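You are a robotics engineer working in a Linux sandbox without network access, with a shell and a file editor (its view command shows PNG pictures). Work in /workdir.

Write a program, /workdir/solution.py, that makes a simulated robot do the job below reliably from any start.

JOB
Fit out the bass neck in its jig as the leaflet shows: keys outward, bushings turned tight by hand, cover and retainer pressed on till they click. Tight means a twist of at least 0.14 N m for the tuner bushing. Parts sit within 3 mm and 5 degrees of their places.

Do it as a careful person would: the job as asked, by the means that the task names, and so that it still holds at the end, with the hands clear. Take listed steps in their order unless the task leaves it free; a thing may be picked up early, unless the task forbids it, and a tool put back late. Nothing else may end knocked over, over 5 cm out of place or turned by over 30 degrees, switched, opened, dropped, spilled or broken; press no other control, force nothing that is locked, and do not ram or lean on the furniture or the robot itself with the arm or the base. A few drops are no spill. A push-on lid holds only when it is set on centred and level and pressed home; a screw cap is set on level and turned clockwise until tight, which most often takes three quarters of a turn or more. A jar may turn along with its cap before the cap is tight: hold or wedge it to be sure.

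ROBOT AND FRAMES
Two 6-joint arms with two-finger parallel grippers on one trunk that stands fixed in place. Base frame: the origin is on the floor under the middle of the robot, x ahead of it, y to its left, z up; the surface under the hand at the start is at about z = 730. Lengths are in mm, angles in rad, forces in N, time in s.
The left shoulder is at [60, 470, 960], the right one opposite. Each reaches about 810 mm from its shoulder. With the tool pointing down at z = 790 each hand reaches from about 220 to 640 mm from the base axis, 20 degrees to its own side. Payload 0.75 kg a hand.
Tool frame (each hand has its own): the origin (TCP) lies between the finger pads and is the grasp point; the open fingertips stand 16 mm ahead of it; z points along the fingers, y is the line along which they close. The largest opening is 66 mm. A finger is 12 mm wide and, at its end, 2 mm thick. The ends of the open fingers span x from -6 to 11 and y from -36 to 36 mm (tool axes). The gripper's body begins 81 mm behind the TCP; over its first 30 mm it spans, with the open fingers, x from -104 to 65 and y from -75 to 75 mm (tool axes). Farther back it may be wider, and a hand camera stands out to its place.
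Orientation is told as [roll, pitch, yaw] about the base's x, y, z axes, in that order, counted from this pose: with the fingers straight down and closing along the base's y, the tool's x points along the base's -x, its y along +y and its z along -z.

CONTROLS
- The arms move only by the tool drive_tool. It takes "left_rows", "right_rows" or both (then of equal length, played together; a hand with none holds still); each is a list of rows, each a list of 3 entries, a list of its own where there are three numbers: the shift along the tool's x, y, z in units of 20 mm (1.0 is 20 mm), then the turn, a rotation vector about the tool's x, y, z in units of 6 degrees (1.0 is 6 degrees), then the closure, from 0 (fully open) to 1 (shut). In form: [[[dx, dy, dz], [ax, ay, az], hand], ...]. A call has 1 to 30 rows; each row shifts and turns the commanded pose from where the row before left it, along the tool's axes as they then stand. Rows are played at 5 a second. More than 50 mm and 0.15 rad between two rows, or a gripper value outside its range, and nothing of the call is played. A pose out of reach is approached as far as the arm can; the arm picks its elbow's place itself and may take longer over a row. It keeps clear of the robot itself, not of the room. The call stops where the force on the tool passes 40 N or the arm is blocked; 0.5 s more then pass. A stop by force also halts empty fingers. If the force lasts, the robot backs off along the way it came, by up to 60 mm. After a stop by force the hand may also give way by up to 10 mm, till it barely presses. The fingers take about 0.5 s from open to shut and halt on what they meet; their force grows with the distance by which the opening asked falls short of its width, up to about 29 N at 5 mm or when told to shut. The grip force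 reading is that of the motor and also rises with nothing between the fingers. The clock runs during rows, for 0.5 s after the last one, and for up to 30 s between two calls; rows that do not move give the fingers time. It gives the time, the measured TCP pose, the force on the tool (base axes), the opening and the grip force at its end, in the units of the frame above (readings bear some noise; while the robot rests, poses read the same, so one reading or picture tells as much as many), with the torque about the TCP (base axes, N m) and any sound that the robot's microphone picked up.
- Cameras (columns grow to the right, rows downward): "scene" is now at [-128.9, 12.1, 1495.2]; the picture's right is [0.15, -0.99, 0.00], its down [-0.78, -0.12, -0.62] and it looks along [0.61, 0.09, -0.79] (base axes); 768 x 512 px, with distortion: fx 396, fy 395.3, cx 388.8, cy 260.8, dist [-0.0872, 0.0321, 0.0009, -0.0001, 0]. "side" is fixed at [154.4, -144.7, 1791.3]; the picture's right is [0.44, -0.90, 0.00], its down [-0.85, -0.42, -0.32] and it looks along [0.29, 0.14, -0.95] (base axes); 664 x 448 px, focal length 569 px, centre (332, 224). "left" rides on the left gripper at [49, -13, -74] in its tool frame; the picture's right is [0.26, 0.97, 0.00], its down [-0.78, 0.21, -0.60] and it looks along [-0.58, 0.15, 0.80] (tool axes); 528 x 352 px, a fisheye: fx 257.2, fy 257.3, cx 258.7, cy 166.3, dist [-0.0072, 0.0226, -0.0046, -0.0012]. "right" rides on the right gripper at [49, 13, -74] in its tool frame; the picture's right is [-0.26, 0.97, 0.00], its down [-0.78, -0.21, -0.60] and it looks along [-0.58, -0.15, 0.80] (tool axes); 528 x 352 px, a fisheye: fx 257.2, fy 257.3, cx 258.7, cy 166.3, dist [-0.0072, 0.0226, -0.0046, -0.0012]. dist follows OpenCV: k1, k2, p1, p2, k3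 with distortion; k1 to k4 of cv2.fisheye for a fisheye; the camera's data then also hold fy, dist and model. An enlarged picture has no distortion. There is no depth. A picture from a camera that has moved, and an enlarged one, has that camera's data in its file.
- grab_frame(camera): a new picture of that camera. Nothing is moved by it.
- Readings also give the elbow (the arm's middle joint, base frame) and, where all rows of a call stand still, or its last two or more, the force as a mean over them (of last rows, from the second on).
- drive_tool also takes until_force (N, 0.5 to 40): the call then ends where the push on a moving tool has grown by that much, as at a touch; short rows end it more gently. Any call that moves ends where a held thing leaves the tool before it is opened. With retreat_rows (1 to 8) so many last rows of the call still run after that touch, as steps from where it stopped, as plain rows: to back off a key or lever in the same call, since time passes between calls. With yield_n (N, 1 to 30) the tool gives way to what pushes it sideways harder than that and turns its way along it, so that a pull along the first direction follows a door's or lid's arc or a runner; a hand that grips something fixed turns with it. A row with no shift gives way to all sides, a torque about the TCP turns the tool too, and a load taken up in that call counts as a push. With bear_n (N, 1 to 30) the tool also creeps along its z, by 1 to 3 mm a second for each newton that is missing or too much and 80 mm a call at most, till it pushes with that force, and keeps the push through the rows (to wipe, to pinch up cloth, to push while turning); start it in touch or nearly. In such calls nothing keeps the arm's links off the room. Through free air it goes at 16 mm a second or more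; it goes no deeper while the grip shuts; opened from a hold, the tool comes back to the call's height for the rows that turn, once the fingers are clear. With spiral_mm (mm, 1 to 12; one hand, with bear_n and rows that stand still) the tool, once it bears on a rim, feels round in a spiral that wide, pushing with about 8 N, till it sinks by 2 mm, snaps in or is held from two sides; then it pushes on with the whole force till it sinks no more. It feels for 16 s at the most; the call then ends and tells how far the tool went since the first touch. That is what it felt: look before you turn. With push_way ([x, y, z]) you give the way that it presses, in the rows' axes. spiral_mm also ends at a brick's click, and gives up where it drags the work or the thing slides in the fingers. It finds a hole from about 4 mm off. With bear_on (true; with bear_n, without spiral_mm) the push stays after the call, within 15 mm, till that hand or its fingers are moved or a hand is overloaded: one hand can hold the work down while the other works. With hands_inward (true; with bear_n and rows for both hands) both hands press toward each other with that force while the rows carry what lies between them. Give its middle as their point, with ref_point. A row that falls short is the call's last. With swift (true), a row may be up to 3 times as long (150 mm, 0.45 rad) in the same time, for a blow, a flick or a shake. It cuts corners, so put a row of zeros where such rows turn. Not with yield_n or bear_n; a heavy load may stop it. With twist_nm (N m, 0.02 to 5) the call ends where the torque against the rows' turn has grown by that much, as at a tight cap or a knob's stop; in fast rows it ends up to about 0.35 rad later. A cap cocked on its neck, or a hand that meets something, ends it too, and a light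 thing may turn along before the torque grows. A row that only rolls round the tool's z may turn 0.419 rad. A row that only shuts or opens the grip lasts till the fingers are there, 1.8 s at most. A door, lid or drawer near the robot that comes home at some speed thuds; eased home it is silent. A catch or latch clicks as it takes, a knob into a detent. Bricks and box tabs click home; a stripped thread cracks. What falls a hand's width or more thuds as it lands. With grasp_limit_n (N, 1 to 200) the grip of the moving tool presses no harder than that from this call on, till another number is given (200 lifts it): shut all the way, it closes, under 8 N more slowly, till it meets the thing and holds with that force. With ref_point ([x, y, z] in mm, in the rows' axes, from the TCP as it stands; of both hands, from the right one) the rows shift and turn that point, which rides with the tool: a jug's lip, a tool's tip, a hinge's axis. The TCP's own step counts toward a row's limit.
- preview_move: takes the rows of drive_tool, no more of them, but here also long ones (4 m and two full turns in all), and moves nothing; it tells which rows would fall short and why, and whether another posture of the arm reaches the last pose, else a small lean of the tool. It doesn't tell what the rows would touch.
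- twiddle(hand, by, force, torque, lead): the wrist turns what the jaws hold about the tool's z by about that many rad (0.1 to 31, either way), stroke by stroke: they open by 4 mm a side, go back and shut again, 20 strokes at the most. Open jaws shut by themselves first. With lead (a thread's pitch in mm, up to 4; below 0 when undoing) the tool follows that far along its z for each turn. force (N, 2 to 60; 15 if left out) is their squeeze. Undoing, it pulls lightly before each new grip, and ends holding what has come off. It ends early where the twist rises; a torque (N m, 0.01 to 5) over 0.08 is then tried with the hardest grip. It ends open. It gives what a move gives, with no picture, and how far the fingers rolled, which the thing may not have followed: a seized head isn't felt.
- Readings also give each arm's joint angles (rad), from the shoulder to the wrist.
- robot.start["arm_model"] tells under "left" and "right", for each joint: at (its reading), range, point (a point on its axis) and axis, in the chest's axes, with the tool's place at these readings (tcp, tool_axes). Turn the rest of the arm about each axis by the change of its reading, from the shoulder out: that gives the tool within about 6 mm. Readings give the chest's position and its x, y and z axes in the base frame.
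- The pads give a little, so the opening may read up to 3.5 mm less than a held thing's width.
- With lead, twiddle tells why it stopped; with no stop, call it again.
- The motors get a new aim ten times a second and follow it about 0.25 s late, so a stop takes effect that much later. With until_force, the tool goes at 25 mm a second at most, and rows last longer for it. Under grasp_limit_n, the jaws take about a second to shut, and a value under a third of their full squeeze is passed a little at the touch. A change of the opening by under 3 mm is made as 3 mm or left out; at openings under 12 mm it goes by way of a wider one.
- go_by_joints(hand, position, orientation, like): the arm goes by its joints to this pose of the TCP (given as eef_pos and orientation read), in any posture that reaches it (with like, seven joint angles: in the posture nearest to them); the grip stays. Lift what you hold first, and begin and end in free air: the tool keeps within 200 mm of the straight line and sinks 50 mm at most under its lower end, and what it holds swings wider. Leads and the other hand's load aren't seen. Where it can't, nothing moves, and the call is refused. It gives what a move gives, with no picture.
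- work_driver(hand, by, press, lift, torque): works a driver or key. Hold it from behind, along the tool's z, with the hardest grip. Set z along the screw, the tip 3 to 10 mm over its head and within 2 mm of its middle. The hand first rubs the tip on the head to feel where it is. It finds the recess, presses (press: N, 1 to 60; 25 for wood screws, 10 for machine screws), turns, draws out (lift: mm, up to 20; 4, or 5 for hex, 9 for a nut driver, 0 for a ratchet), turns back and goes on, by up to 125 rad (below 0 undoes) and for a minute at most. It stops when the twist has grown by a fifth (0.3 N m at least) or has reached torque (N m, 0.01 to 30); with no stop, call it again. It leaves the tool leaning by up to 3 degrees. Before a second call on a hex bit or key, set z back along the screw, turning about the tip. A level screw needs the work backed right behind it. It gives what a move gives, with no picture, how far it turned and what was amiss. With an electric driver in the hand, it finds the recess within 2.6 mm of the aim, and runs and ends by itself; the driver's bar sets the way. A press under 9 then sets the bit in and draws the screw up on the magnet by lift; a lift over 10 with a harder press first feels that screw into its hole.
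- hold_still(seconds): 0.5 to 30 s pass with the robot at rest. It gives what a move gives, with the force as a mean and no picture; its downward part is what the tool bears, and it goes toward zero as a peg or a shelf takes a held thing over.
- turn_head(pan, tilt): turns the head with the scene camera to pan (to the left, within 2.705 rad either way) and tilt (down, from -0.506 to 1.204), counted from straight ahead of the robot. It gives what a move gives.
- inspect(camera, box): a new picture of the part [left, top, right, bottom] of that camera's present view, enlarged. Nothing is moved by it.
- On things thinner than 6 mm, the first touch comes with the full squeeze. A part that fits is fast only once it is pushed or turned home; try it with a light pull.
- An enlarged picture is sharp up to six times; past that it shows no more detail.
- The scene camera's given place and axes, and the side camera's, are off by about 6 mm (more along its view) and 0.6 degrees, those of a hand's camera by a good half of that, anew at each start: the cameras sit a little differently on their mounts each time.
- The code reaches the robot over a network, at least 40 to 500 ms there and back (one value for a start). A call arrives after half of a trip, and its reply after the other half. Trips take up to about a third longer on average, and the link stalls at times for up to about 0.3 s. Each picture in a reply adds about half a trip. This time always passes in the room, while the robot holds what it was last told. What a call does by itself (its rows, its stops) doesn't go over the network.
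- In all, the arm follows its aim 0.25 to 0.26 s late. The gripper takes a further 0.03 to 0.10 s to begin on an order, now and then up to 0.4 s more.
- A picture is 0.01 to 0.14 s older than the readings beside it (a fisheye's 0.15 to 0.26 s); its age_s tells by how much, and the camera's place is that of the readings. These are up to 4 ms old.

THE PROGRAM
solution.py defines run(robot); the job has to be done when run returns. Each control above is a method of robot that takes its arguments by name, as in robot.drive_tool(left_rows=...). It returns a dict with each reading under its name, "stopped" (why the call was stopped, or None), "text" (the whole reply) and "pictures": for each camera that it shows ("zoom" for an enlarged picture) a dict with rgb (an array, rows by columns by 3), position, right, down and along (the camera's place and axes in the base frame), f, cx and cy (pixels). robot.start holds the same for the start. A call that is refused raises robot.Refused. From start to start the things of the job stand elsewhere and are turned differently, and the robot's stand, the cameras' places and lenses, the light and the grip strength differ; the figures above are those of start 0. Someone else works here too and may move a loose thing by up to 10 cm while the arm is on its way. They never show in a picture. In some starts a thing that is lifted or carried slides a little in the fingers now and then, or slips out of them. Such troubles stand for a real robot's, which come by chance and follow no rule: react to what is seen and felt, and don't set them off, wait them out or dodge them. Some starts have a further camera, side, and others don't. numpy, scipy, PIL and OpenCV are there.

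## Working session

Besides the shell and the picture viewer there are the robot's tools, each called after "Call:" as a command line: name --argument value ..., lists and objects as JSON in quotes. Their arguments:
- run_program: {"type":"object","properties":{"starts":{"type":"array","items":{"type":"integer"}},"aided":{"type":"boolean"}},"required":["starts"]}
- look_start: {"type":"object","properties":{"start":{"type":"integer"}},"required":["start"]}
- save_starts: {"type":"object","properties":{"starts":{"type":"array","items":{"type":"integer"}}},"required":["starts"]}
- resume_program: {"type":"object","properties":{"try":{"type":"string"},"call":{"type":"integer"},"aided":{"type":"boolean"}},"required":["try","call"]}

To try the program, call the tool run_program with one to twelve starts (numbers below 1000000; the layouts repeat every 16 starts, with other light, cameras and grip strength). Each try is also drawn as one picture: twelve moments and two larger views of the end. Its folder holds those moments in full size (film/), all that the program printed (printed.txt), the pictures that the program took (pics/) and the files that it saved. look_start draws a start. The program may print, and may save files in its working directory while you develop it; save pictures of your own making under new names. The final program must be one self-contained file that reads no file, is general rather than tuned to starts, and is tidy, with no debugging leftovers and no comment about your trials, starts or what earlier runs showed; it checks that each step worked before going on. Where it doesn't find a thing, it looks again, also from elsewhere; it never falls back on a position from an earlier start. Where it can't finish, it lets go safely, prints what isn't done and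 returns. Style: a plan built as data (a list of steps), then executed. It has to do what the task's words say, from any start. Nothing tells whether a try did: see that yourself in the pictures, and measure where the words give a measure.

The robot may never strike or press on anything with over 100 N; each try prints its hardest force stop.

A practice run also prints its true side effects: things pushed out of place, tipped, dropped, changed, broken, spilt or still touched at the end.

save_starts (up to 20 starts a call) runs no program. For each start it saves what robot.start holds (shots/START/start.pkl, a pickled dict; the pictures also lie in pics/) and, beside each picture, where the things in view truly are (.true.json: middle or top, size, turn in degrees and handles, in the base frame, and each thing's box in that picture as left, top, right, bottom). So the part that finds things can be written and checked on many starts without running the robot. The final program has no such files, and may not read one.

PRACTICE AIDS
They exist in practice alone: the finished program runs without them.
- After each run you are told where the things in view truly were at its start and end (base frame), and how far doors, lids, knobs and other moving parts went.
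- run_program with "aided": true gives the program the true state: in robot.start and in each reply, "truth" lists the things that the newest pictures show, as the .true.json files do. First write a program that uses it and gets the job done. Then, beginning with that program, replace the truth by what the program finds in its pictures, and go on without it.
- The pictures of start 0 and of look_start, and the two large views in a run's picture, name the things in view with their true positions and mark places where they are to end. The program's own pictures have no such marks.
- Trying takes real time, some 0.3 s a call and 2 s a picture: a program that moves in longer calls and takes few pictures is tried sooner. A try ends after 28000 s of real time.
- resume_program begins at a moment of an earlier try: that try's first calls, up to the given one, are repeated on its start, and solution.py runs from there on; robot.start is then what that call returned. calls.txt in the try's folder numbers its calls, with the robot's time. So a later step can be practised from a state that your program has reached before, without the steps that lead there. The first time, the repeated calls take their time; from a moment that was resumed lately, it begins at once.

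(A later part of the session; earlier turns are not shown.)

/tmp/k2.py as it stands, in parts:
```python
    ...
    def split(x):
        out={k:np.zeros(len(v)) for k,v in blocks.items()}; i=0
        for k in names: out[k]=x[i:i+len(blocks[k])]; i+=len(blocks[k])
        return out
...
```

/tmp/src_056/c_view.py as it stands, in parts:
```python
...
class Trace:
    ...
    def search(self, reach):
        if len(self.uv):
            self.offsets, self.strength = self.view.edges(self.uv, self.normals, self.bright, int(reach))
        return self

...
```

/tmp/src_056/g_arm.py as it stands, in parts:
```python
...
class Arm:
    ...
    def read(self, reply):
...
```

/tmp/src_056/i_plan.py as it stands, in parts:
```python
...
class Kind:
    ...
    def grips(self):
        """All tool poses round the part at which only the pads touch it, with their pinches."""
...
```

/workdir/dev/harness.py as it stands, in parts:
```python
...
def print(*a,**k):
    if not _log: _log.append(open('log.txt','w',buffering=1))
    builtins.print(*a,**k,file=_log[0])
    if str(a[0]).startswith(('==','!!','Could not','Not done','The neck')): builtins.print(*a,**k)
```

Call:
run_program --starts '[400,401,403,404,405,406,407,408,409,413,414,415]'

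```text
start 400: the program ran to its end; ended at 2782 s after 1198 calls; force stops 0; side effects: none; picture: runs/056_start400/film.png
truly, at the start (base frame, mm): bass neck middle [394.0, 95.0, 753.0], turned -90.0 degrees; bass tuner middle [655.0, 357.0, 766.0], turned 12.0 degrees; tuner washer middle [466.0, 325.0, 749.0], turned -90.0 degrees; bass tuner middle [715.0, 378.0, 766.0], turned 179.0 degrees; tuner washer middle [466.0, 269.0, 749.0], turned -90.0 degrees; bass tuner middle [640.0, 266.0, 766.0], turned -90.0 degrees; tuner washer middle [466.0, 213.0, 749.0], turned -90.0 degrees; bass tuner middle [640.0, 204.0, 766.0], turned -90.0 degrees; tuner washer middle [466.0, 157.0, 749.0], turned -90.0 degrees; bass tuner middle [734.0, 161.0, 766.0], turned -28.0 degrees; tuner washer middle [466.0, 101.0, 749.0], turned -90.0 degrees; bone nut middle [413.0, -348.0, 744.0], turned -146.0 degrees; tuner bushing middle [484.0, -267.0, 748.0], turned 60.0 degrees; tuner bushing middle [523.0, -368.0, 748.0], turned -17.0 degrees; tuner bushing middle [578.0, -268.0, 748.0], turned 41.0 degrees; tuner bushing middle [605.0, -406.0, 738.0], turned -160.0 degrees
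truly, at the end (base frame, mm): bass neck middle [540.0, 95.0, 780.0], turned -90.0 degrees; bass tuner middle [496.0, -188.0, 778.0], turned 88.0 degrees; tuner washer middle [563.0, -105.0, 783.0], turned 153.0 degrees; bass tuner middle [496.0, -135.0, 778.0], turned 87.0 degrees; tuner washer middle [563.0, -157.0, 783.0], turned -13.0 degrees; bass tuner middle [585.0, -113.0, 778.0], turned -91.0 degrees; tuner washer middle [563.0, -209.0, 783.0], turned 179.0 degrees; bass tuner middle [585.0, -165.0, 778.0], turned -91.0 degrees; tuner washer middle [517.0, -143.0, 783.0], turned -121.0 degrees; bass tuner middle [585.0, -216.0, 778.0], turned -91.0 degrees; tuner washer middle [517.0, -195.0, 783.0], turned -150.0 degrees; bone nut middle [539.0, -28.0, 793.0], turned -90.0 degrees; tuner bushing middle [517.0, -143.0, 782.0], turned 31.0 degrees; tuner bushing middle [564.0, -157.0, 782.0], turned -27.0 degrees; tuner bushing middle [517.0, -195.0, 782.0], turned -20.0 degrees; tuner bushing middle [564.0, -105.0, 782.0], turned 166.0 degrees
Could not set tuner 3 in its pocket, key outward: the tuner is not in the fingers as it should be.
!!   at call 159
Could not set tuner 4 in its pocket, key outward: a tuner is not where it was seen.
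!!   at call 213
Could not put washer 4 on its post: stopped in row 29 (right hand): the held thing left the tool; the commanded pose is now the measured one.
!!   at call 528
Could not put washer 4 on its post: stopped in row 4 (right hand): the held thing left the tool; the commanded pose is now the measured one.
!!   at call 542
== done 19:1114 20:1190 21:1196 t 2781.9 cpu 550

start 401: the program ran to its end; ended at 1476 s after 628 calls; force stops 0; side effects: none; picture: runs/056_start401/film.png
truly, at the start (base frame, mm): bass neck middle [294.0, -5.0, 753.0], turned -90.0 degrees; bass tuner middle [574.0, 339.0, 766.0], turned -36.0 degrees; tuner washer middle [366.0, 225.0, 749.0], turned -90.0 degrees; bass tuner middle [596.0, 223.0, 766.0], turned -116.0 degrees; tuner washer middle [366.0, 169.0, 749.0], turned -90.0 degrees; bass tuner middle [621.0, 137.0, 766.0], turned -9.0 degrees; tuner washer middle [366.0, 113.0, 749.0], turned -90.0 degrees; bass tuner middle [540.0, 104.0, 766.0], turned -90.0 degrees; tuner washer middle [366.0, 57.0, 749.0], turned -90.0 degrees; bass tuner middle [634.0, 60.0, 766.0], turned -80.0 degrees; tuner washer middle [366.0, 1.0, 749.0], turned -90.0 degrees; bone nut middle [302.0, -416.0, 744.0], turned 88.0 degrees; tuner bushing middle [370.0, -412.0, 748.0], turned 178.0 degrees; tuner bushing middle [390.0, -492.0, 748.0], turned -4.0 degrees; tuner bushing middle [445.0, -384.0, 748.0], turned 170.0 degrees; tuner bushing middle [465.0, -479.0, 748.0], turned -123.0 degrees
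truly, at the end (base frame, mm): bass neck middle [442.0, -5.0, 780.0], turned -90.0 degrees; bass tuner middle [396.0, -236.0, 778.0], turned 90.0 degrees; tuner washer middle [329.0, -324.0, 741.0], turned 159.0 degrees; bass tuner middle [396.0, -288.0, 778.0], turned 90.0 degrees; tuner washer middle [418.0, -243.0, 783.0], turned 167.0 degrees; bass tuner middle [485.0, -212.0, 778.0], turned -90.0 degrees; tuner washer middle [465.0, -257.0, 783.0], turned -180.0 degrees; bass tuner middle [485.0, -316.0, 778.0], turned -91.0 degrees; tuner washer middle [465.0, -308.0, 783.0], turned 166.0 degrees; bass tuner middle [485.0, -264.0, 778.0], turned -90.0 degrees; tuner washer middle [464.0, -204.0, 783.0], turned -111.0 degrees; bone nut middle [302.0, -416.0, 744.0], turned 88.0 degrees; tuner bushing middle [370.0, -412.0, 748.0], turned 178.0 degrees; tuner bushing middle [390.0, -492.0, 748.0], turned -4.0 degrees; tuner bushing middle [445.0, -384.0, 748.0], turned 170.0 degrees; tuner bushing middle [465.0, -479.0, 748.0], turned -123.0 degrees
Could not put washer 2 on its post: stopped in row 12 (right hand): the held thing left the tool; the commanded pose is now the measured one.
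!!   at call 399
Could not put washer 5 on its post: stopped in row 20 (right hand): the held thing left the tool; the commanded pose is now the measured one.
!!   at call 550
Could not put washer 5 on its post: stopped in row 4 (right hand): the held thing left the tool; the commanded pose is now the measured one.
!!   at call 597
Could not put washer 5 on its post: the fingers did not close on the washer.
!!   at call 609
Could not put washer 5 on its post: the fingers did not close on the washer.
!!   at call 622
!! gave up at step 12 call 626
== done 9:432 10:487 11:515 t 1475.5 cpu 408

start 403: the program ran to its end; ended at 2370 s after 903 calls; force stops 0; side effects: none; picture: runs/056_start403/film.png
truly, at the start (base frame, mm): bass neck middle [294.0, 145.0, 753.0], turned -90.0 degrees; bass tuner middle [530.0, 496.0, 768.0], turned 172.0 degrees; tuner washer middle [366.0, 375.0, 749.0], turned -90.0 degrees; bass tuner middle [540.0, 378.0, 766.0], turned -90.0 degrees; tuner washer middle [366.0, 319.0, 749.0], turned -90.0 degrees; bass tuner middle [615.0, 473.0, 766.0], turned 24.0 degrees; tuner washer middle [366.0, 263.0, 749.0], turned -90.0 degrees; bass tuner middle [540.0, 254.0, 766.0], turned -90.0 degrees; tuner washer middle [366.0, 207.0, 749.0], turned -90.0 degrees; bass tuner middle [620.0, 291.0, 766.0], turned 9.0 degrees; tuner washer middle [366.0, 151.0, 749.0], turned -90.0 degrees; bone nut middle [376.0, -229.0, 744.0], turned -114.0 degrees; tuner bushing middle [364.0, -181.0, 748.0], turned -142.0 degrees; tuner bushing middle [434.0, -342.0, 748.0], turned -132.0 degrees; tuner bushing middle [453.0, -273.0, 748.0], turned -109.0 degrees; tuner bushing middle [481.0, -330.0, 748.0], turned 78.0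 degrees
truly, at the end (base frame, mm): bass neck middle [439.0, 145.0, 780.0], turned -90.0 degrees; bass tuner middle [396.0, -137.0, 778.0], turned 88.0 degrees; tuner washer middle [463.0, -159.0, 783.0], turned -48.0 degrees; bass tuner middle [396.0, -86.0, 778.0], turned 89.0 degrees; tuner washer middle [417.0, -145.0, 783.0], turned 160.0 degrees; bass tuner middle [485.0, -166.0, 778.0], turned -91.0 degrees; tuner washer middle [463.0, -107.0, 783.0], turned 151.0 degrees; bass tuner middle [485.0, -114.0, 778.0], turned -90.0 degrees; tuner washer middle [417.0, -93.0, 783.0], turned 168.0 degrees; bass tuner middle [485.0, -63.0, 778.0], turned -92.0 degrees; tuner washer middle [463.0, -55.0, 783.0], turned -159.0 degrees; bone nut middle [440.0, 22.0, 793.0], turned 90.0 degrees; tuner bushing middle [463.0, -159.0, 782.0], turned 167.0 degrees; tuner bushing middle [463.0, -55.0, 782.0], turned 60.0 degrees; tuner bushing middle [417.0, -93.0, 782.0], turned -139.0 degrees; tuner bushing middle [463.0, -107.0, 782.0], turned 42.0 degrees
Could not set tuner 1 in its pocket, key outward: the tuner does not sit right.
!!   at call 105
Could not press the cover on: no way is seen to carry the cover.
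!!   at call 839
Could not press the cover on: no way is seen to carry the cover.
!!   at call 845
Could not press the cover on: the cover is not in its hole.
!!   at call 888
Could not press the cover on: a place is out of reach.
!!   at call 899
!! gave up at step 19 call 901
== done 16:732 17:807 18:835 t 2370.3 cpu 429

start 404: the program ran to its end; ended at 2962 s after 1353 calls; force stops 0; side effects: none; picture: runs/056_start404/film.png
truly, at the start (base frame, mm): bass neck middle [444.0, 95.0, 753.0], turned -90.0 degrees; bass tuner middle [690.0, 390.0, 766.0], turned -90.0 degrees; tuner washer middle [516.0, 325.0, 749.0], turned -90.0 degrees; bass tuner middle [690.0, 328.0, 766.0], turned -90.0 degrees; tuner washer middle [516.0, 269.0, 749.0], turned -90.0 degrees; bass tuner middle [690.0, 266.0, 766.0], turned -90.0 degrees; tuner washer middle [516.0, 213.0, 749.0], turned -90.0 degrees; bass tuner middle [708.0, 141.0, 766.0], turned 133.0 degrees; tuner washer middle [516.0, 157.0, 749.0], turned -90.0 degrees; bass tuner middle [775.0, 313.0, 766.0], turned -152.0 degrees; tuner washer middle [516.0, 101.0, 749.0], turned -90.0 degrees; bone nut middle [412.0, -385.0, 744.0], turned 50.0 degrees; tuner bushing middle [552.0, -262.0, 748.0], turned 85.0 degrees; tuner bushing middle [575.0, -360.0, 748.0], turned 145.0 degrees; tuner bushing middle [597.0, -297.0, 748.0], turned -90.0 degrees; tuner bushing middle [639.0, -313.0, 748.0], turned 105.0 degrees
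truly, at the end (base frame, mm): bass neck middle [590.0, 95.0, 780.0], turned -90.0 degrees; bass tuner middle [635.0, -113.0, 778.0], turned -92.0 degrees; tuner washer middle [614.0, -105.0, 783.0], turned -79.0 degrees; bass tuner middle [635.0, -164.0, 778.0], turned -92.0 degrees; tuner washer middle [614.0, -157.0, 783.0], turned -149.0 degrees; bass tuner middle [635.0, -216.0, 778.0], turned -92.0 degrees; tuner washer middle [614.0, -209.0, 783.0], turned -120.0 degrees; bass tuner middle [546.0, -187.0, 778.0], turned 88.0 degrees; tuner washer middle [568.0, -143.0, 783.0], turned -126.0 degrees; bass tuner middle [546.0, -135.0, 778.0], turned 88.0 degrees; tuner washer middle [568.0, -195.0, 783.0], turned 179.0 degrees; bone nut middle [591.0, -28.0, 793.0], turned -90.0 degrees; tuner bushing middle [567.0, -195.0, 782.0], turned 33.0 degrees; tuner bushing middle [614.0, -157.0, 782.0], turned -172.0 degrees; tuner bushing middle [567.0, -143.0, 782.0], turned -148.0 degrees; tuner bushing middle [614.0, -209.0, 782.0], turned 86.0 degrees
Could not set tuner 1 in its pocket, key outward: stopped in row 7 (left hand): the held thing left the tool; the commanded pose is now the measured one.
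!!   at call 81
== done 19:1259 20:1345 21:1351 t 2961.5 cpu 511

start 405: the program ran to its end; ended at 2572 s after 1003 calls; force stops 0; side effects: none; picture: runs/056_start405/film.png
truly, at the start (base frame, mm): bass neck middle [344.0, 45.0, 753.0], turned -90.0 degrees; bass tuner middle [626.0, 381.0, 766.0], turned 45.0 degrees; tuner washer middle [416.0, 275.0, 749.0], turned -90.0 degrees; bass tuner middle [590.0, 278.0, 766.0], turned -90.0 degrees; tuner washer middle [416.0, 219.0, 749.0], turned -90.0 degrees; bass tuner middle [590.0, 216.0, 766.0], turned -90.0 degrees; tuner washer middle [416.0, 163.0, 749.0], turned -90.0 degrees; bass tuner middle [590.0, 154.0, 766.0], turned -90.0 degrees; tuner washer middle [416.0, 107.0, 749.0], turned -90.0 degrees; bass tuner middle [590.0, 92.0, 766.0], turned -90.0 degrees; tuner washer middle [416.0, 51.0, 749.0], turned -90.0 degrees; bone nut middle [358.0, -315.0, 744.0], turned 92.0 degrees; tuner bushing middle [405.0, -327.0, 748.0], turned -4.0 degrees; tuner bushing middle [453.0, -403.0, 748.0], turned -90.0 degrees; tuner bushing middle [504.0, -376.0, 748.0], turned 120.0 degrees; tuner bushing middle [541.0, -403.0, 748.0], turned -90.0 degrees
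truly, at the end (base frame, mm): bass neck middle [489.0, 45.0, 780.0], turned -90.0 degrees; bass tuner middle [446.0, -186.0, 778.0], turned 88.0 degrees; tuner washer middle [513.0, -156.0, 783.0], turned 134.0 degrees; bass tuner middle [534.0, -162.0, 778.0], turned -91.0 degrees; tuner washer middle [513.0, -259.0, 783.0], turned 133.0 degrees; bass tuner middle [445.0, -238.0, 778.0], turned 87.0 degrees; tuner washer middle [466.0, -246.0, 783.0], turned -69.0 degrees; bass tuner middle [534.0, -215.0, 778.0], turned -92.0 degrees; tuner washer middle [513.0, -207.0, 783.0], turned -167.0 degrees; bass tuner middle [535.0, -267.0, 778.0], turned -92.0 degrees; tuner washer middle [467.0, -193.0, 783.0], turned -166.0 degrees; bone nut middle [490.0, -78.0, 793.0], turned -90.0 degrees; tuner bushing middle [467.0, -245.0, 782.0], turned -77.0 degrees; tuner bushing middle [513.0, -207.0, 782.0], turned -157.0 degrees; tuner bushing middle [513.0, -259.0, 782.0], turned 103.0 degrees; tuner bushing middle [513.0, -155.0, 782.0], turned -140.0 degrees
== done 19:959 20:995 21:1001 t 2572.3 cpu 393

start 406: the program ran to its end; ended at 2530 s after 1026 calls; force stops 0; side effects: none; picture: runs/056_start406/film.png
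truly, at the start (base frame, mm): bass neck middle [344.0, 145.0, 753.0], turned -90.0 degrees; bass tuner middle [662.0, 459.0, 766.0], turned -70.0 degrees; tuner washer middle [416.0, 375.0, 749.0], turned -90.0 degrees; bass tuner middle [590.0, 378.0, 766.0], turned -90.0 degrees; tuner washer middle [416.0, 319.0, 749.0], turned -90.0 degrees; bass tuner middle [690.0, 297.0, 766.0], turned -140.0 degrees; tuner washer middle [416.0, 263.0, 749.0], turned -90.0 degrees; bass tuner middle [590.0, 254.0, 766.0], turned -90.0 degrees; tuner washer middle [416.0, 207.0, 749.0], turned -90.0 degrees; bass tuner middle [590.0, 192.0, 766.0], turned -90.0 degrees; tuner washer middle [416.0, 151.0, 749.0], turned -90.0 degrees; bone nut middle [582.0, -143.0, 744.0], turned 19.0 degrees; tuner bushing middle [409.0, -247.0, 748.0], turned -90.0 degrees; tuner bushing middle [458.0, -341.0, 748.0], turned 127.0 degrees; tuner bushing middle [497.0, -247.0, 748.0], turned -90.0 degrees; tuner bushing middle [520.0, -351.0, 738.0], turned 88.0 degrees
truly, at the end (base frame, mm): bass neck middle [488.0, 145.0, 780.0], turned -90.0 degrees; bass tuner middle [445.0, -86.0, 778.0], turned 87.0 degrees; tuner washer middle [512.0, -108.0, 783.0], turned 155.0 degrees; bass tuner middle [534.0, -115.0, 778.0], turned -91.0 degrees; tuner washer middle [513.0, -160.0, 783.0], turned -167.0 degrees; bass tuner middle [445.0, -138.0, 778.0], turned 87.0 degrees; tuner washer middle [466.0, -145.0, 783.0], turned -84.0 degrees; bass tuner middle [534.0, -167.0, 778.0], turned -91.0 degrees; tuner washer middle [467.0, -94.0, 783.0], turned 161.0 degrees; bass tuner middle [534.0, -62.0, 778.0], turned -90.0 degrees; tuner washer middle [512.0, -55.0, 783.0], turned -124.0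 degrees; bone nut middle [488.0, 22.0, 793.0], turned -90.0 degrees; tuner bushing middle [466.0, -94.0, 782.0], turned 152.0 degrees; tuner bushing middle [512.0, -108.0, 782.0], turned 77.0 degrees; tuner bushing middle [513.0, -160.0, 782.0], turned -143.0 degrees; tuner bushing middle [513.0, -55.0, 782.0], turned 130.0 degrees
Could not set the nut in its slot: right hand out of reach, approached as far as the arm can.
!!   at call 893
== done 19:985 20:1018 21:1024 t 2529.6 cpu 397

start 407: the program ran to its end; ended at 2112 s after 956 calls; force stops 0; side effects: none; picture: runs/056_start407/film.png
truly, at the start (base frame, mm): bass neck middle [394.0, 45.0, 753.0], turned -90.0 degrees; bass tuner middle [634.0, 376.0, 766.0], turned 178.0 degrees; tuner washer middle [466.0, 275.0, 749.0], turned -90.0 degrees; bass tuner middle [640.0, 278.0, 766.0], turned -90.0 degrees; tuner washer middle [466.0, 219.0, 749.0], turned -90.0 degrees; bass tuner middle [640.0, 216.0, 766.0], turned -90.0 degrees; tuner washer middle [466.0, 163.0, 749.0], turned -90.0 degrees; bass tuner middle [740.0, 192.0, 766.0], turned -58.0 degrees; tuner washer middle [466.0, 107.0, 749.0], turned -90.0 degrees; bass tuner middle [640.0, 92.0, 766.0], turned -90.0 degrees; tuner washer middle [466.0, 51.0, 749.0], turned -90.0 degrees; bone nut middle [595.0, -348.0, 744.0], turned -36.0 degrees; tuner bushing middle [438.0, -354.0, 748.0], turned -123.0 degrees; tuner bushing middle [472.0, -453.0, 738.0], turned 162.0 degrees; tuner bushing middle [552.0, -366.0, 748.0], turned -104.0 degrees; tuner bushing middle [579.0, -496.0, 738.0], turned -15.0 degrees
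truly, at the end (base frame, mm): bass neck middle [540.0, 45.0, 780.0], turned -90.0 degrees; bass tuner middle [496.0, -186.0, 778.0], turned 91.0 degrees; tuner washer middle [565.0, -206.0, 783.0], turned -96.0 degrees; bass tuner middle [496.0, -238.0, 778.0], turned 90.0 degrees; tuner washer middle [563.0, -258.0, 783.0], turned -102.0 degrees; bass tuner middle [585.0, -213.0, 778.0], turned -89.0 degrees; tuner washer middle [518.0, -244.0, 783.0], turned -133.0 degrees; bass tuner middle [585.0, -162.0, 778.0], turned -90.0 degrees; tuner washer middle [473.0, 107.0, 748.0], turned -75.0 degrees; bass tuner middle [585.0, -266.0, 778.0], turned -90.0 degrees; tuner washer middle [518.0, -191.0, 783.0], turned -72.0 degrees; bone nut middle [595.0, -348.0, 744.0], turned -36.0 degrees; tuner bushing middle [431.0, -354.0, 748.0], turned -126.0 degrees; tuner bushing middle [472.0, -453.0, 738.0], turned 162.0 degrees; tuner bushing middle [552.0, -366.0, 748.0], turned -104.0 degrees; tuner bushing middle [579.0, -496.0, 738.0], turned -15.0 degrees
Could not put washer 2 on its post: stopped in row 5 (right hand): the held thing left the tool; the commanded pose is now the measured one.
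!!   at call 386
Could not put washer 2 on its post: a washer is not where it was seen.
!!   at call 391
Could not put washer 5 on its post: no washer is found.
!!   at call 702
Could not put washer 5 on its post: no washer is found.
!!   at call 820
Could not put washer 5 on its post: the fingers did not close on the washer.
!!   at call 946
Could not put washer 5 on its post: no way is seen to carry the washer.
!!   at call 950
!! gave up at step 12 call 954
== done 9:483 10:535 11:582 t 2111.8 cpu 728

start 408: the program ran to its end; ended at 2890 s after 1150 calls; force stops 0; side effects: none; picture: runs/056_start408/film.png
truly, at the start (base frame, mm): bass neck middle [344.0, 195.0, 753.0], turned -90.0 degrees; bass tuner middle [643.0, 551.0, 764.0], turned -123.0 degrees; tuner washer middle [416.0, 425.0, 749.0], turned -90.0 degrees; bass tuner middle [590.0, 428.0, 766.0], turned -90.0 degrees; tuner washer middle [416.0, 369.0, 749.0], turned -90.0 degrees; bass tuner middle [647.0, 375.0, 766.0], turned 88.0 degrees; tuner washer middle [416.0, 313.0, 749.0], turned -90.0 degrees; bass tuner middle [590.0, 304.0, 766.0], turned -90.0 degrees; tuner washer middle [416.0, 257.0, 749.0], turned -90.0 degrees; bass tuner middle [677.0, 234.0, 766.0], turned -80.0 degrees; tuner washer middle [416.0, 201.0, 749.0], turned -90.0 degrees; bone nut middle [354.0, -303.0, 734.0], turned 92.0 degrees; tuner bushing middle [404.0, -165.0, 748.0], turned -136.0 degrees; tuner bushing middle [418.0, -330.0, 738.0], turned 15.0 degrees; tuner bushing middle [478.0, -189.0, 748.0], turned 51.0 degrees; tuner bushing middle [514.0, -265.0, 748.0], turned 175.0 degrees
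truly, at the end (base frame, mm): bass neck middle [490.0, 196.0, 780.0], turned -90.0 degrees; bass tuner middle [446.0, -87.0, 778.0], turned 88.0 degrees; tuner washer middle [514.0, -108.0, 783.0], turned 133.0 degrees; bass tuner middle [535.0, -116.0, 778.0], turned -91.0 degrees; tuner washer middle [467.0, -95.0, 783.0], turned 153.0 degrees; bass tuner middle [446.0, -35.0, 778.0], turned 88.0 degrees; tuner washer middle [513.0, -57.0, 783.0], turned 156.0 degrees; bass tuner middle [535.0, -64.0, 778.0], turned -90.0 degrees; tuner washer middle [512.0, -5.0, 783.0], turned 165.0 degrees; bass tuner middle [535.0, -11.0, 778.0], turned -89.0 degrees; tuner washer middle [467.0, -43.0, 783.0], turned 164.0 degrees; bone nut middle [354.0, -303.0, 734.0], turned 92.0 degrees; tuner bushing middle [514.0, -109.0, 782.0], turned 98.0 degrees; tuner bushing middle [341.0, 297.0, 749.0], turned -45.0 degrees; tuner bushing middle [467.0, -95.0, 782.0], turned -20.0 degrees; tuner bushing middle [513.0, -57.0, 782.0], turned 124.0 degrees
Could not turn bushing 3 tight: stopped in row 4 (right hand): the held thing left the tool; the commanded pose is now the measured one.
!!   at call 627
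Could not turn bushing 5 tight: left hand out of reach, approached as far as the arm can.
!!   at call 873
Could not turn bushing 5 tight: left hand out of reach, approached as far as the arm can.
!!   at call 928
Could not turn bushing 5 tight: no bushing is found.
!!   at call 1014
Could not turn bushing 5 tight: no bushing is found.
!!   at call 1146
!! gave up at step 17 call 1148
== done 14:549 15:640 16:736 t 2890.1 cpu 632

start 409: the program ran to its end; ended at 2337 s after 924 calls; force stops 0; side effects: none; picture: runs/056_start409/film.png
truly, at the start (base frame, mm): bass neck middle [345.0, -5.0, 753.0], turned -90.0 degrees; bass tuner middle [600.0, 232.0, 766.0], turned -49.0 degrees; tuner washer middle [417.0, 225.0, 749.0], turned -90.0 degrees; bass tuner middle [619.0, 370.0, 759.0], turned 54.0 degrees; tuner washer middle [417.0, 169.0, 749.0], turned -90.0 degrees; bass tuner middle [588.0, 29.0, 766.0], turned -78.0 degrees; tuner washer middle [417.0, 113.0, 749.0], turned -90.0 degrees; bass tuner middle [662.0, 133.0, 766.0], turned 111.0 degrees; tuner washer middle [417.0, 57.0, 749.0], turned -90.0 degrees; bass tuner middle [681.0, 50.0, 766.0], turned -108.0 degrees; tuner washer middle [417.0, 1.0, 749.0], turned -90.0 degrees; bone nut middle [271.0, -372.0, 734.0], turned 1.0 degrees; tuner bushing middle [417.0, -377.0, 748.0], turned -96.0 degrees; tuner bushing middle [461.0, -446.0, 748.0], turned -81.0 degrees; tuner bushing middle [519.0, -399.0, 748.0], turned 166.0 degrees; tuner bushing middle [541.0, -453.0, 748.0], turned -90.0 degrees
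truly, at the end (base frame, mm): bass neck middle [489.0, -5.0, 780.0], turned -90.0 degrees; bass tuner middle [445.0, -288.0, 778.0], turned 87.0 degrees; tuner washer middle [466.0, -296.0, 783.0], turned -130.0 degrees; bass tuner middle [534.0, -213.0, 778.0], turned -92.0 degrees; tuner washer middle [466.0, -244.0, 783.0], turned 90.0 degrees; bass tuner middle [534.0, -316.0, 778.0], turned -90.0 degrees; tuner washer middle [513.0, -205.0, 783.0], turned -169.0 degrees; bass tuner middle [445.0, -236.0, 778.0], turned 87.0 degrees; tuner washer middle [512.0, -309.0, 783.0], turned 172.0 degrees; bass tuner middle [534.0, -265.0, 778.0], turned -92.0 degrees; tuner washer middle [513.0, -257.0, 783.0], turned -104.0 degrees; bone nut middle [489.0, -128.0, 793.0], turned -90.0 degrees; tuner bushing middle [466.0, -296.0, 782.0], turned -148.0 degrees; tuner bushing middle [513.0, -257.0, 782.0], turned -67.0 degrees; tuner bushing middle [466.0, -244.0, 782.0], turned 167.0 degrees; tuner bushing middle [513.0, -205.0, 782.0], turned -83.0 degrees
Could not find the jig, the neck and the parts: the left hand's camera does not make out the jig.
!!   at call 38
Could not set tuner 3 in its pocket, key outward: a tuner is not where it was seen.
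!!   at call 193
Could not set tuner 4 in its pocket, key outward: stopped in row 6 (left hand): the held thing left the tool; the commanded pose is now the measured one.
!!   at call 235
Could not press the cover on: stopped in row 26 (right hand): the held thing left the tool; the commanded pose is now the measured one.
!!   at call 873
Could not press the cover on: no way is seen to carry the cover.
!!   at call 886
Could not press the cover on: no way is seen to carry the cover.
!!   at call 892
Could not press the cover on: stopped in row 4 (right hand): the held thing left the tool; the commanded pose is now the measured one.
!!   at call 919
!! gave up at step 19 call 921
== done 16:779 17:829 18:857 t 2337.0 cpu 510

start 413: the program ran to its end; ended at 985 s after 440 calls; force stops 0; side effects: none; picture: runs/056_start413/film.png
truly, at the start (base frame, mm): bass neck middle [344.0, 145.0, 753.0], turned -90.0 degrees; bass tuner middle [690.0, 411.0, 766.0], turned -48.0 degrees; tuner washer middle [416.0, 375.0, 749.0], turned -90.0 degrees; bass tuner middle [590.0, 378.0, 766.0], turned -90.0 degrees; tuner washer middle [416.0, 319.0, 749.0], turned -90.0 degrees; bass tuner middle [651.0, 521.0, 759.0], turned 17.0 degrees; tuner washer middle [416.0, 263.0, 749.0], turned -90.0 degrees; bass tuner middle [644.0, 296.0, 766.0], turned -157.0 degrees; tuner washer middle [416.0, 207.0, 749.0], turned -90.0 degrees; bass tuner middle [605.0, 205.0, 766.0], turned -13.0 degrees; tuner washer middle [416.0, 151.0, 749.0], turned -90.0 degrees; bone nut middle [288.0, -266.0, 744.0], turned -7.0 degrees; tuner bushing middle [430.0, -229.0, 748.0], turned 116.0 degrees; tuner bushing middle [453.0, -303.0, 748.0], turned -90.0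 degrees; tuner bushing middle [502.0, -228.0, 748.0], turned -10.0 degrees; tuner bushing middle [517.0, -286.0, 748.0], turned -118.0 degrees
truly, at the end (base frame, mm): bass neck middle [491.0, 145.0, 780.0], turned -90.0 degrees; bass tuner middle [535.0, -114.0, 778.0], turned -90.0 degrees; tuner washer middle [417.0, 375.0, 749.0], turned -90.0 degrees; bass tuner middle [535.0, -166.0, 778.0], turned -89.0 degrees; tuner washer middle [417.0, 319.0, 749.0], turned -90.0 degrees; bass tuner middle [446.0, -139.0, 778.0], turned 91.0 degrees; tuner washer middle [347.0, 3.0, 741.0], turned -58.0 degrees; bass tuner middle [446.0, -86.0, 778.0], turned 90.0 degrees; tuner washer middle [469.0, -95.0, 783.0], turned 178.0 degrees; bass tuner middle [535.0, -62.0, 778.0], turned -89.0 degrees; tuner washer middle [515.0, -56.0, 783.0], turned -150.0 degrees; bone nut middle [288.0, -266.0, 744.0], turned -7.0 degrees; tuner bushing middle [430.0, -229.0, 748.0], turned 116.0 degrees; tuner bushing middle [453.0, -303.0, 748.0], turned -90.0 degrees; tuner bushing middle [502.0, -228.0, 748.0], turned -10.0 degrees; tuner bushing middle [517.0, -286.0, 748.0], turned -118.0 degrees
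Could not put washer 3 on its post: stopped in row 4 (right hand): the held thing left the tool; the commanded pose is now the measured one.
!!   at call 393
Could not put washer 3 on its post: the fingers did not close on the washer.
!!   at call 406
Could not put washer 3 on its post: stopped in row 4 (right hand): the held thing left the tool; the commanded pose is now the measured one.
!!   at call 419
Could not put washer 3 on its post: stopped in row 4 (right hand): the held thing left the tool; the commanded pose is now the measured one.
!!   at call 433
!! gave up at step 10 call 438
== done 7:304 8:327 9:353 t 985.2 cpu 248

start 414: the program ran to its end; ended at 2572 s after 1052 calls; force stops 0; side effects: none; picture: runs/056_start414/film.png
truly, at the start (base frame, mm): bass neck middle [344.0, 195.0, 753.0], turned -90.0 degrees; bass tuner middle [590.0, 490.0, 766.0], turned -90.0 degrees; tuner washer middle [416.0, 425.0, 749.0], turned -90.0 degrees; bass tuner middle [590.0, 428.0, 766.0], turned -90.0 degrees; tuner washer middle [416.0, 369.0, 749.0], turned -90.0 degrees; bass tuner middle [679.0, 437.0, 766.0], turned -130.0 degrees; tuner washer middle [416.0, 313.0, 749.0], turned -90.0 degrees; bass tuner middle [675.0, 343.0, 766.0], turned -57.0 degrees; tuner washer middle [416.0, 257.0, 749.0], turned -90.0 degrees; bass tuner middle [590.0, 242.0, 766.0], turned -90.0 degrees; tuner washer middle [416.0, 201.0, 749.0], turned -90.0 degrees; bone nut middle [271.0, -191.0, 734.0], turned 169.0 degrees; tuner bushing middle [388.0, -209.0, 748.0], turned -43.0 degrees; tuner bushing middle [446.0, -291.0, 748.0], turned -173.0 degrees; tuner bushing middle [497.0, -197.0, 748.0], turned -90.0 degrees; tuner bushing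 middle [543.0, -304.0, 738.0], turned -105.0 degrees
truly, at the end (base frame, mm): bass neck middle [490.0, 195.0, 780.0], turned -90.0 degrees; bass tuner middle [445.0, -88.0, 778.0], turned 88.0 degrees; tuner washer middle [513.0, -109.0, 783.0], turned -70.0 degrees; bass tuner middle [445.0, -35.0, 778.0], turned 88.0 degrees; tuner washer middle [467.0, -95.0, 783.0], turned 163.0 degrees; bass tuner middle [535.0, -117.0, 778.0], turned -92.0 degrees; tuner washer middle [513.0, -57.0, 783.0], turned 161.0 degrees; bass tuner middle [534.0, -64.0, 778.0], turned -90.0 degrees; tuner washer middle [513.0, -5.0, 783.0], turned 162.0 degrees; bass tuner middle [534.0, -13.0, 778.0], turned -92.0 degrees; tuner washer middle [467.0, -43.0, 783.0], turned -171.0 degrees; bone nut middle [488.0, 72.0, 793.0], turned -90.0 degrees; tuner bushing middle [467.0, -43.0, 782.0], turned 7.0 degrees; tuner bushing middle [513.0, -57.0, 782.0], turned -104.0 degrees; tuner bushing middle [513.0, -109.0, 782.0], turned -146.0 degrees; tuner bushing middle [513.0, -5.0, 782.0], turned -167.0 degrees
== done 19:1004 20:1042 21:1050 t 2571.9 cpu 450

start 415: the program ran to its end; ended at 1936 s after 805 calls; force stops 0; side effects: none; picture: runs/056_start415/film.png
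truly, at the start (base frame, mm): bass neck middle [294.0, 195.0, 753.0], turned -90.0 degrees; bass tuner middle [536.0, 504.0, 766.0], turned 36.0 degrees; tuner washer middle [366.0, 425.0, 749.0], turned -90.0 degrees; bass tuner middle [540.0, 428.0, 766.0], turned -90.0 degrees; tuner washer middle [366.0, 369.0, 749.0], turned -90.0 degrees; bass tuner middle [582.0, 314.0, 766.0], turned 87.0 degrees; tuner washer middle [366.0, 313.0, 749.0], turned -90.0 degrees; bass tuner middle [630.0, 463.0, 766.0], turned -113.0 degrees; tuner washer middle [366.0, 257.0, 749.0], turned -90.0 degrees; bass tuner middle [582.0, 241.0, 766.0], turned -26.0 degrees; tuner washer middle [366.0, 201.0, 749.0], turned -90.0 degrees; bone nut middle [245.0, -202.0, 744.0], turned 52.0 degrees; tuner bushing middle [378.0, -171.0, 748.0], turned -4.0 degrees; tuner bushing middle [408.0, -233.0, 748.0], turned -111.0 degrees; tuner bushing middle [447.0, -197.0, 748.0], turned -90.0 degrees; tuner bushing middle [462.0, -290.0, 748.0], turned 164.0 degrees
truly, at the end (base frame, mm): bass neck middle [439.0, 195.0, 780.0], turned -90.0 degrees; bass tuner middle [483.0, -117.0, 778.0], turned -90.0 degrees; tuner washer middle [462.0, -110.0, 783.0], turned 143.0 degrees; bass tuner middle [483.0, -65.0, 778.0], turned -90.0 degrees; tuner washer middle [416.0, -96.0, 783.0], turned 153.0 degrees; bass tuner middle [395.0, -36.0, 778.0], turned 87.0 degrees; tuner washer middle [462.0, -58.0, 783.0], turned 136.0 degrees; bass tuner middle [395.0, -88.0, 778.0], turned 87.0 degrees; tuner washer middle [416.0, -43.0, 783.0], turned 150.0 degrees; bass tuner middle [484.0, -13.0, 778.0], turned -91.0 degrees; tuner washer middle [462.0, -6.0, 783.0], turned -165.0 degrees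; bone nut middle [437.0, 72.0, 793.0], turned -90.0 degrees; tuner bushing middle [416.0, -96.0, 782.0], turned -69.0 degrees; tuner bushing middle [462.0, -58.0, 782.0], turned -36.0 degrees; tuner bushing middle [462.0, -110.0, 782.0], turned -145.0 degrees; tuner bushing middle [462.0, -5.0, 782.0], turned 70.0 degrees
Could not press the cover on: right hand out of reach, approached as far as the arm can.
!!   at call 782
Could not press the cover on: right hand out of reach, approached as far as the arm can.
!!   at call 788
Could not press the cover on: right hand out of reach, approached as far as the arm can.
!!   at call 794
Could not press the cover on: right hand out of reach, approached as far as the arm can.
!!   at call 800
!! gave up at step 19 call 802
== done 16:637 17:749 18:775 t 1936.1 cpu 314
```

```bash
cd /workdir; cat dev/lf; dev/lf 056_start413 353 440 200
```

```text
#!/bin/bash
cd /workdir; dev/lg $1 $2 $3 | grep -vE "settle|\] move|^ *\[[0-9]+\] look [lr]( kit:[^ ]*)?( neck:[^ ]*( d\[[^]]*\])?)? *$" | sed "s/'up', //; s/\[(//; s/ cpu.*//; s/, /,/g" | cut -c1-${4:-170}
[353] look l kit:0.84/321 neck:0.90/1215 tuner:0.65/255 washer:0.75/492 d[0.59 -1.45 0.61 | -0.0 -0.0 0.1]
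#### step 10 put washer 3 on its post call 353 t 796.8
[355] examine washer [72. 118. 8.] -> 'washer',([72.1,118.2,8.4]),([0.01,-0.01,1.]),2)] ['washer:0.82/419 d[-0.01 0.00 0.01 | -0.0 -0.0 1.6]'] calls 2
[355] t=802.6 plan washer left final=False from [72. 118. 8.] to [0. -140. 0.] tilt 10 10 st [393,515] w=21.5 d=3.5 poor=False
[357] look l kit:0.80/453 washer:0.80/623
[361] look l kit:0.74/352 washer:0.82/670
[362] push [-0.01 -0.8 -0.06] F [-0.1 -0.2 -0.5] w 41.9 Mz 0.00
[363] grip 0 -> 20.9 8.0
[365] look l kit:0.74/408 washer:0.86/614 d[0.02 0.89 -0.13 | -0.2 0.5 1.5]
[366] grip 0 -> 20.5 26.8
[368] look l washer:0.87/589
[370] grip 30 -> 29.2 0.1
[372] look l washer:0.79/613 d[0.72 -0.85 0.01 | -0.0 -0.0 0.4]
[372] t=838.1 plan washer right final=True from [1. -140. 0.] to [123. -291. 42.] tilt 15 15 st [504,482] w=21.5 d=0.8 poor=False
[376] look r washer:0.71/611
[378] look r washer:0.73/649
[379] push [-1.94 -1.64 1.21] F [-3.3 -3.7 6.8] w 41.9 Mz -0.09
[381] look r washer:0.75/613
[385] push [-3.03 -3.34 1.4] F [-5.7 -8.4 12.3] w 41.9 Mz -0.18
[387] look r washer:0.75/616
[391] push [-3.41 -3.68 1.59] F [-4.8 -5.2 13.2] w 41.6 Mz -0.23
[392] grip 0 -> 20.9 7.8
Could not put washer 3 on its post: stopped in row 4 (right hand): the held thing left the tool; the commanded pose is now the measured one.
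!! at call 393
[394] grip 13 -> 12.7 0.0
[398] examine washer [2. -141. -0.] -> 'washer',([3.2,-141.2,0.5]),([0.01,0.02,1.]),1)] ['washer:0.68/213'] calls 3
#### step 10 put washer 3 on its post call 398 t 890.3
[398] t=890.3 plan washer right final=True from [3. -141. 0.] to [123. -291. 42.] tilt 11 10 st [525,490] w=21.5 d=0.8 poor=False
[400] look r washer:0.76/618
[403] look r washer:0.75/656
[404] push [0.23 -1.54 1.72] F [-2.1 -4.4 5.8] w 42.3 Mz -0.01
[405] grip 0 -> 29.2 2.3
[406] grip 0 -> 9.9 0.6
Could not put washer 3 on its post: the fingers did not close on the washer.
!! at call 406
[407] grip 22 -> 22.1 0.1
[410] examine washer [3. -141. 0.] -> 'washer',([4.1,-143.6,0.4]),([0.01,0.02,1.]),1)] ['washer:0.77/412'] calls 2
#### step 10 put washer 3 on its post call 410 t 917.5
[410] t=917.5 plan washer right final=True from [4. -144. 0.] to [123. -291. 42.] tilt 11 10 st [526,490] w=21.5 d=0.8 poor=False
[412] look r washer:0.78/610
[416] look r washer:0.79/651
[417] push [1.04 -1.45 1.22] F [-1.7 -4.8 10.1] w 42.3 Mz 0.05
[418] grip 0 -> 20.9 6.3
Could not put washer 3 on its post: stopped in row 4 (right hand): the held thing left the tool; the commanded pose is now the measured one.
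!! at call 419
[420] grip 12 -> 12.0 0.1
[424] examine washer [3. -144. 0.] -> 'washer',([1.2,-141.8,0.4]),([0.01,0.02,1.]),0)] ['washer:0.70/238'] calls 3
#### step 10 put washer 3 on its post call 424 t 944.7
[424] t=944.7 plan washer right final=True from [1. -142. 0.] to [123. -291. 42.] tilt -16 -15 st [498,476] w=21.5 d=0.8 poor=False
[426] look r washer:0.69/569
[430] look r washer:0.62/659
[431] push [0.17 -1.52 1.4] F [-1.9 -4.3 4.7] w 42.3 Mz -0.06
[432] grip 0 -> 20.7 7.5
Could not put washer 3 on its post: stopped in row 4 (right hand): the held thing left the tool; the commanded pose is now the measured one.
!! at call 433
[434] grip 12 -> 12.0 0.1
[438] examine washer [1. -142. 0.] -> 'washer',([3.5,-142.9,0.4]),([0.01,0.02,1.]),1)] ['washer:0.70/247'] calls 3
!! gave up at step 10 call 438
== done 7:304 8:327 9:353 t 985.2
```

```bash
cd /workdir; dev/lg 056_start413 372 435 | cut -c1-220
```

```text
[372] look l washer:0.79/613 d[0.72 -0.85 0.01 | -0.0 -0.0 0.4]
[372] t=838.1 plan washer right final=True from [1. -140. 0.] to [123. -291. 42.] tilt 15 15 st [504, 482] w=21.5 d=0.8 poor=False cpu 0.2
[376] look r washer:0.71/611
[377] settle 1x [-0.17 0.59 -0.97]
[378] look r washer:0.73/649
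[379] push [-1.94 -1.64 1.21] F [-3.3 -3.7 6.8] w 41.9 Mz -0.09
[380] move [-1.23 -0.68 -0.41] F [0.1 -0.6 -1.5]
[381] look r washer:0.75/613
[384] settle 3x [-0.48 -1.01 -1.08]
[385] push [-3.03 -3.34 1.4] F [-5.7 -8.4 12.3] w 41.9 Mz -0.18
[386] move [-0.46 -0.36 -0.31] F [2.2 2.6 -1.]
[387] look r washer:0.75/616
[390] settle 3x [0.83 0.78 1.03]
[391] push [-3.41 -3.68 1.59] F [-4.8 -5.2 13.2] w 41.6 Mz -0.23
[392] grip 0 -> 20.9 7.8
Could not put washer 3 on its post: stopped in row 4 (right hand): the held thing left the tool; the commanded pose is now the measured one.
!! at call 393
[394] grip 13 -> 12.7 0.0
[398] look r kit:0.95/141
[398] examine washer [2. -141. -0.] -> [('washer', ([3.2, -141.2, 0.5]), 'up', ([0.01, 0.02, 1.]), 1)] ['washer:0.68/213'] calls 3 cpu 0.5
#### step 10 put washer 3 on its post call 398 t 890.3
[398] t=890.3 plan washer right final=True from [3. -141. 0.] to [123. -291. 42.] tilt 11 10 st [525, 490] w=21.5 d=0.8 poor=False cpu 0.2
[400] look r washer:0.76/618
[402] settle 2x [0.37 -0.45 0.56]
[403] look r washer:0.75/656
[404] push [0.23 -1.54 1.72] F [-2.1 -4.4 5.8] w 42.3 Mz -0.01
[405] grip 0 -> 29.2 2.3
[406] grip 0 -> 9.9 0.6
Could not put washer 3 on its post: the fingers did not close on the washer.
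!! at call 406
[407] grip 22 -> 22.1 0.1
[410] look r kit:0.96/128
[410] examine washer [3. -141. 0.] -> [('washer', ([4.1, -143.6, 0.4]), 'up', ([0.01, 0.02, 1.]), 1)] ['washer:0.77/412'] calls 2 cpu 0.5
#### step 10 put washer 3 on its post call 410 t 917.5
[410] t=917.5 plan washer right final=True from [4. -144. 0.] to [123. -291. 42.] tilt 11 10 st [526, 490] w=21.5 d=0.8 poor=False cpu 0.2
[412] look r washer:0.78/610
[415] settle 3x [1.26 -0.64 -1.38]
[416] look r washer:0.79/651
[417] push [1.04 -1.45 1.22] F [-1.7 -4.8 10.1] w 42.3 Mz 0.05
[418] grip 0 -> 20.9 6.3
Could not put washer 3 on its post: stopped in row 4 (right hand): the held thing left the tool; the commanded pose is now the measured one.
!! at call 419
[420] grip 12 -> 12.0 0.1
[424] look r kit:0.94/139
[424] examine washer [3. -144. 0.] -> [('washer', ([1.2, -141.8, 0.4]), 'up', ([0.01, 0.02, 1.]), 0)] ['washer:0.70/238'] calls 3 cpu 0.5
#### step 10 put washer 3 on its post call 424 t 944.7
[424] t=944.7 plan washer right final=True from [1. -142. 0.] to [123. -291. 42.] tilt -16 -15 st [498, 476] w=21.5 d=0.8 poor=False cpu 0.1
[426] look r washer:0.69/569
[429] settle 3x [1.72 0.28 0.68]
[430] look r washer:0.62/659
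[431] push [0.17 -1.52 1.4] F [-1.9 -4.3 4.7] w 42.3 Mz -0.06
[432] grip 0 -> 20.7 7.5
Could not put washer 3 on its post: stopped in row 4 (right hand): the held thing left the tool; the commanded pose is now the measured one.
!! at call 433
[434] grip 12 -> 12.0 0.1
```

```bash
cd /workdir; cat > dev/flat.py <<'EOF'
import glob,re,sys
for f in sorted(glob.glob('runs/0[4-9]*_start*/log.txt')):
    L=open(f).read().split('\n')
    for i,l in enumerate(L):
        m=re.search(r'\[(\d+)\].* plan washer (\w+) final=\w+ from \[\s*(\S+)\s+(\S+)\s+(\S+)\].*tilt (\S+) \S+ st \[(\d+).* d=(\S+)',l)
        if not m or float(m[5])>3: continue
        push=[];grips=[];out='?'
        for k in L[i+1:i+60]:
            if ' plan ' in k: out='replan';break
            if 'push' in k and not grips: push.append(re.search(r'push (\[.*?\]) F (\[.*?\])',k).group(1,2))
            if '] grip 0' in k: grips.append(k.split('->')[1].strip())
            if k.startswith('Could not'): out='FAIL '+k.split(': ',1)[1][:45];break
            if re.search(r'\] grip [1-9]',k): out='ok';break
        print(f[5:-8].replace('_start','/'),m[1],m[2][0],m[3],m[4],m[5],'t',m[6],'st',m[7],'n',len(push),push[-1][0] if push else '',push[-1][1] if push else '',grips,out)
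EOF
python3 dev/flat.py
```

```text
048/12 376 r 1. -21. 0. t 30 st 531 n 2 [-0.3  -0.91  1.82] [-3.53 -5.19  9.9 ] ['20.2 29.9'] ok
048/12 416 r -0. -21. 0. t 30 st 529 n 2 [-0.13 -0.82  2.41] [-3.11 -4.37 10.9 ] ['20.2 29.8'] ok
048/12 459 r 1. -20. 0. t 30 st 531 n 2 [-0.78 -0.08  1.98] [-3.64 -4.44 11.72] ['20.2 30.0'] ok
048/12 502 r 1. -21. 0. t 30 st 531 n 2 [-1.32  0.23  2.08] [0.13 0.76 9.92] ['20.2 29.7'] ok
048/8 347 r 1. -180. 0. t 20 st 495 n 5 [-0.38 -2.86  2.98] [-4.73 -8.77  8.58] ['20.2 32.6'] ok
052/208 387 r 0. -60. 0. t 20 st 534 n 2 [ 0.43 -0.29  2.18] [-0.71 -1.64  7.86] ['20.0 32.9'] ok
052/208 431 r 1. -100. 0. t 20 st 501 n 2 [-0.64 -0.94  2.16] [-0.64 -2.06 13.74] ['20.2 33.1'] ok
052/208 480 r 1. -60. 0. t 25 st 526 n 2 [-0.06  1.1   2.25] [0.58 3.37 9.06] ['20.0 32.7'] FAIL the washer is not in the fingers as it should
052/208 498 r -1. -59. 0. t 26 st 527 n 1 [-1.01 -0.07  1.85] [-1.5 -1.8  2.3] ['20.0 32.6'] ok
052/208 538 r 1. -61. 0. t -25 st 515 n 2 [-0.25 -0.88  2.34] [-2.06 -3.76  9.85] ['20.0 32.6'] FAIL stopped in row 8 (right hand): the held thing
052/208 589 r 93. -125. 1. t 27 st 543 n 1 [0.58 0.04 1.89] [-0.1  0.1  7.7] ['0.0 26.1'] FAIL the fingers did not close on the washer.
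052/208 600 r 96. -118. 1. t -37 st 530 n 2 [-0.1  -0.41  2.37] [-3.34 -2.39 10.63] ['0.0 17.5'] FAIL the fingers did not close on the washer.
052/210 454 r 0. 20. 0. t 10 st 510 n 2 [-1.64 -2.98  1.89] [-3.9 -6.8  7. ] ['20.7 32.6'] ok
052/211 427 r -0. -142. 0. t 10 st 495 n 1 [-0.84 -1.27  1.18] [-5.2 -8.   8.7] ['20.4 32.6'] ok
052/211 468 r 1. -141. 0. t 10 st 501 n 2 [-1.82 -2.59  1.45] [-2.9 -6.1  1.3] ['0.0 16.7'] FAIL the fingers did not close on the washer.
052/211 484 r -0. -141. 0. t 11 st 498 n 3 [-1.43 -1.54 -0.58] [-0.1 -0.3  1.3] ['20.7 33.0'] ok
052/212 407 r 1. -101. 0. t 25 st 516 n 2 [-1.51 -1.31  1.67] [-9.  -9.5 10.4] ['20.3 33.3'] ok
052/212 454 r 2. -61. 0. t 25 st 547 n 2 [-1.9  -0.32  2.07] [-3.3 -3.9  2.4] ['0.0 18.7'] FAIL the fingers did not close on the washer.
052/212 475 r 11. -65. 0. t 30 st 541 n 1 [-0.05 -1.42  1.52] [ -8.4 -13.6  10.6] ['20.3 33.0'] ok
052/212 517 r -0. -62. 0. t -30 st 531 n 2 [-0.58  0.44  2.07] [-1.37 -0.28  6.64] ['20.0 32.9'] ok
052/212 559 r 2. -59. 0. t -35 st 523 n 2 [-0.82  0.38  2.17] [-0.4   0.53  8.93] ['0.0 19.2'] FAIL the fingers did not close on the washer.
052/212 578 r -0. -60. 0. t 34 st 543 n 1 [-1.22 -1.16  0.24] [-3.2 -5.4  5.3] ['0.0 26.0'] FAIL the fingers did not close on the washer.
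052/212 594 r -1. -60. 0. t 35 st 524 n 1 [-0.56 -0.17  1.88] [-3.2 -4.4  2.2] ['0.0 25.5'] FAIL the fingers did not close on the washer.
052/214 386 r 1. -141. 0. t 15 st 503 n 3 [-1.89 -2.89  1.24] [-4.3 -6.1  2.6] ['20.2 32.9'] ok
052/214 433 r -1. -101. 0. t 20 st 519 n 1 [-0.21 -1.58  1.01] [-1.3 -4.5 12.8] ['20.5 33.2'] FAIL the washer is not in the fingers as it should
052/214 449 r -1. -99. 0. t 21 st 524 n 1 [-1.16 -1.62  1.15] [-5.  -9.1  8. ] ['0.0 25.9'] FAIL the fingers did not close on the washer.
052/214 461 r -2. -96. 0. t 21 st 527 n 2 [-2.02 -2.48  1.01] [-4.8 -8.2 14.3] ['20.2 33.5'] ok
052/214 504 r 1. -101. 0. t -25 st 509 n 2 [0.16 0.5  1.89] [-0.25 -0.3   6.89] ['20.2 32.7'] ok
052/219 381 r 1. -141. 0. t 10 st 497 n 1 [-1.09 -0.12  1.85] [-1.3 -0.1  8.5] ['20.4 27.7'] ok
052/220 389 r 1. -21. 0. t 30 st 531 n 2 [0.12 0.18 2.04] [1.69 2.56 8.26] ['20.0 31.6'] ok
052/220 431 r 1. -20. 0. t 30 st 539 n 2 [-0.54 -0.59  2.3 ] [-4.31 -4.63 12.63] ['20.4 31.5'] ok
052/220 473 r 0. -19. 0. t -30 st 533 n 2 [-0.45  0.92  2.4 ] [-2.79 -2.42 11.04] ['20.0 32.2'] ok
052/220 518 r -0. -21. 0. t -30 st 532 n 2 [ 0.02 -0.67  2.36] [-0.05 -0.69  7.46] ['20.0 32.1'] ok
052/222 376 r 2. -181. 0. t 20 st 494 n 1 [-0.75 -1.57  1.52] [-4.5 -6.6  8.7] ['20.1 30.6'] ok
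054/12 82 r 66. -61. 0. t 30 st 542 n 1 [-0.33 -0.41  1.6 ] [1.5 1.7 3.1] ['20.2 30.7'] FAIL the held thing left the tool; the commanded pTraceback (most recent call last):
  File "/workdir/dev/flat.py", line 12, in <module>
    if k.startswith('Could not'): out='FAIL '+k.split(': ',1)[1][:45];break
                                              ~~~~~~~~~~~~~~~^^^
IndexError: list index out of range
```

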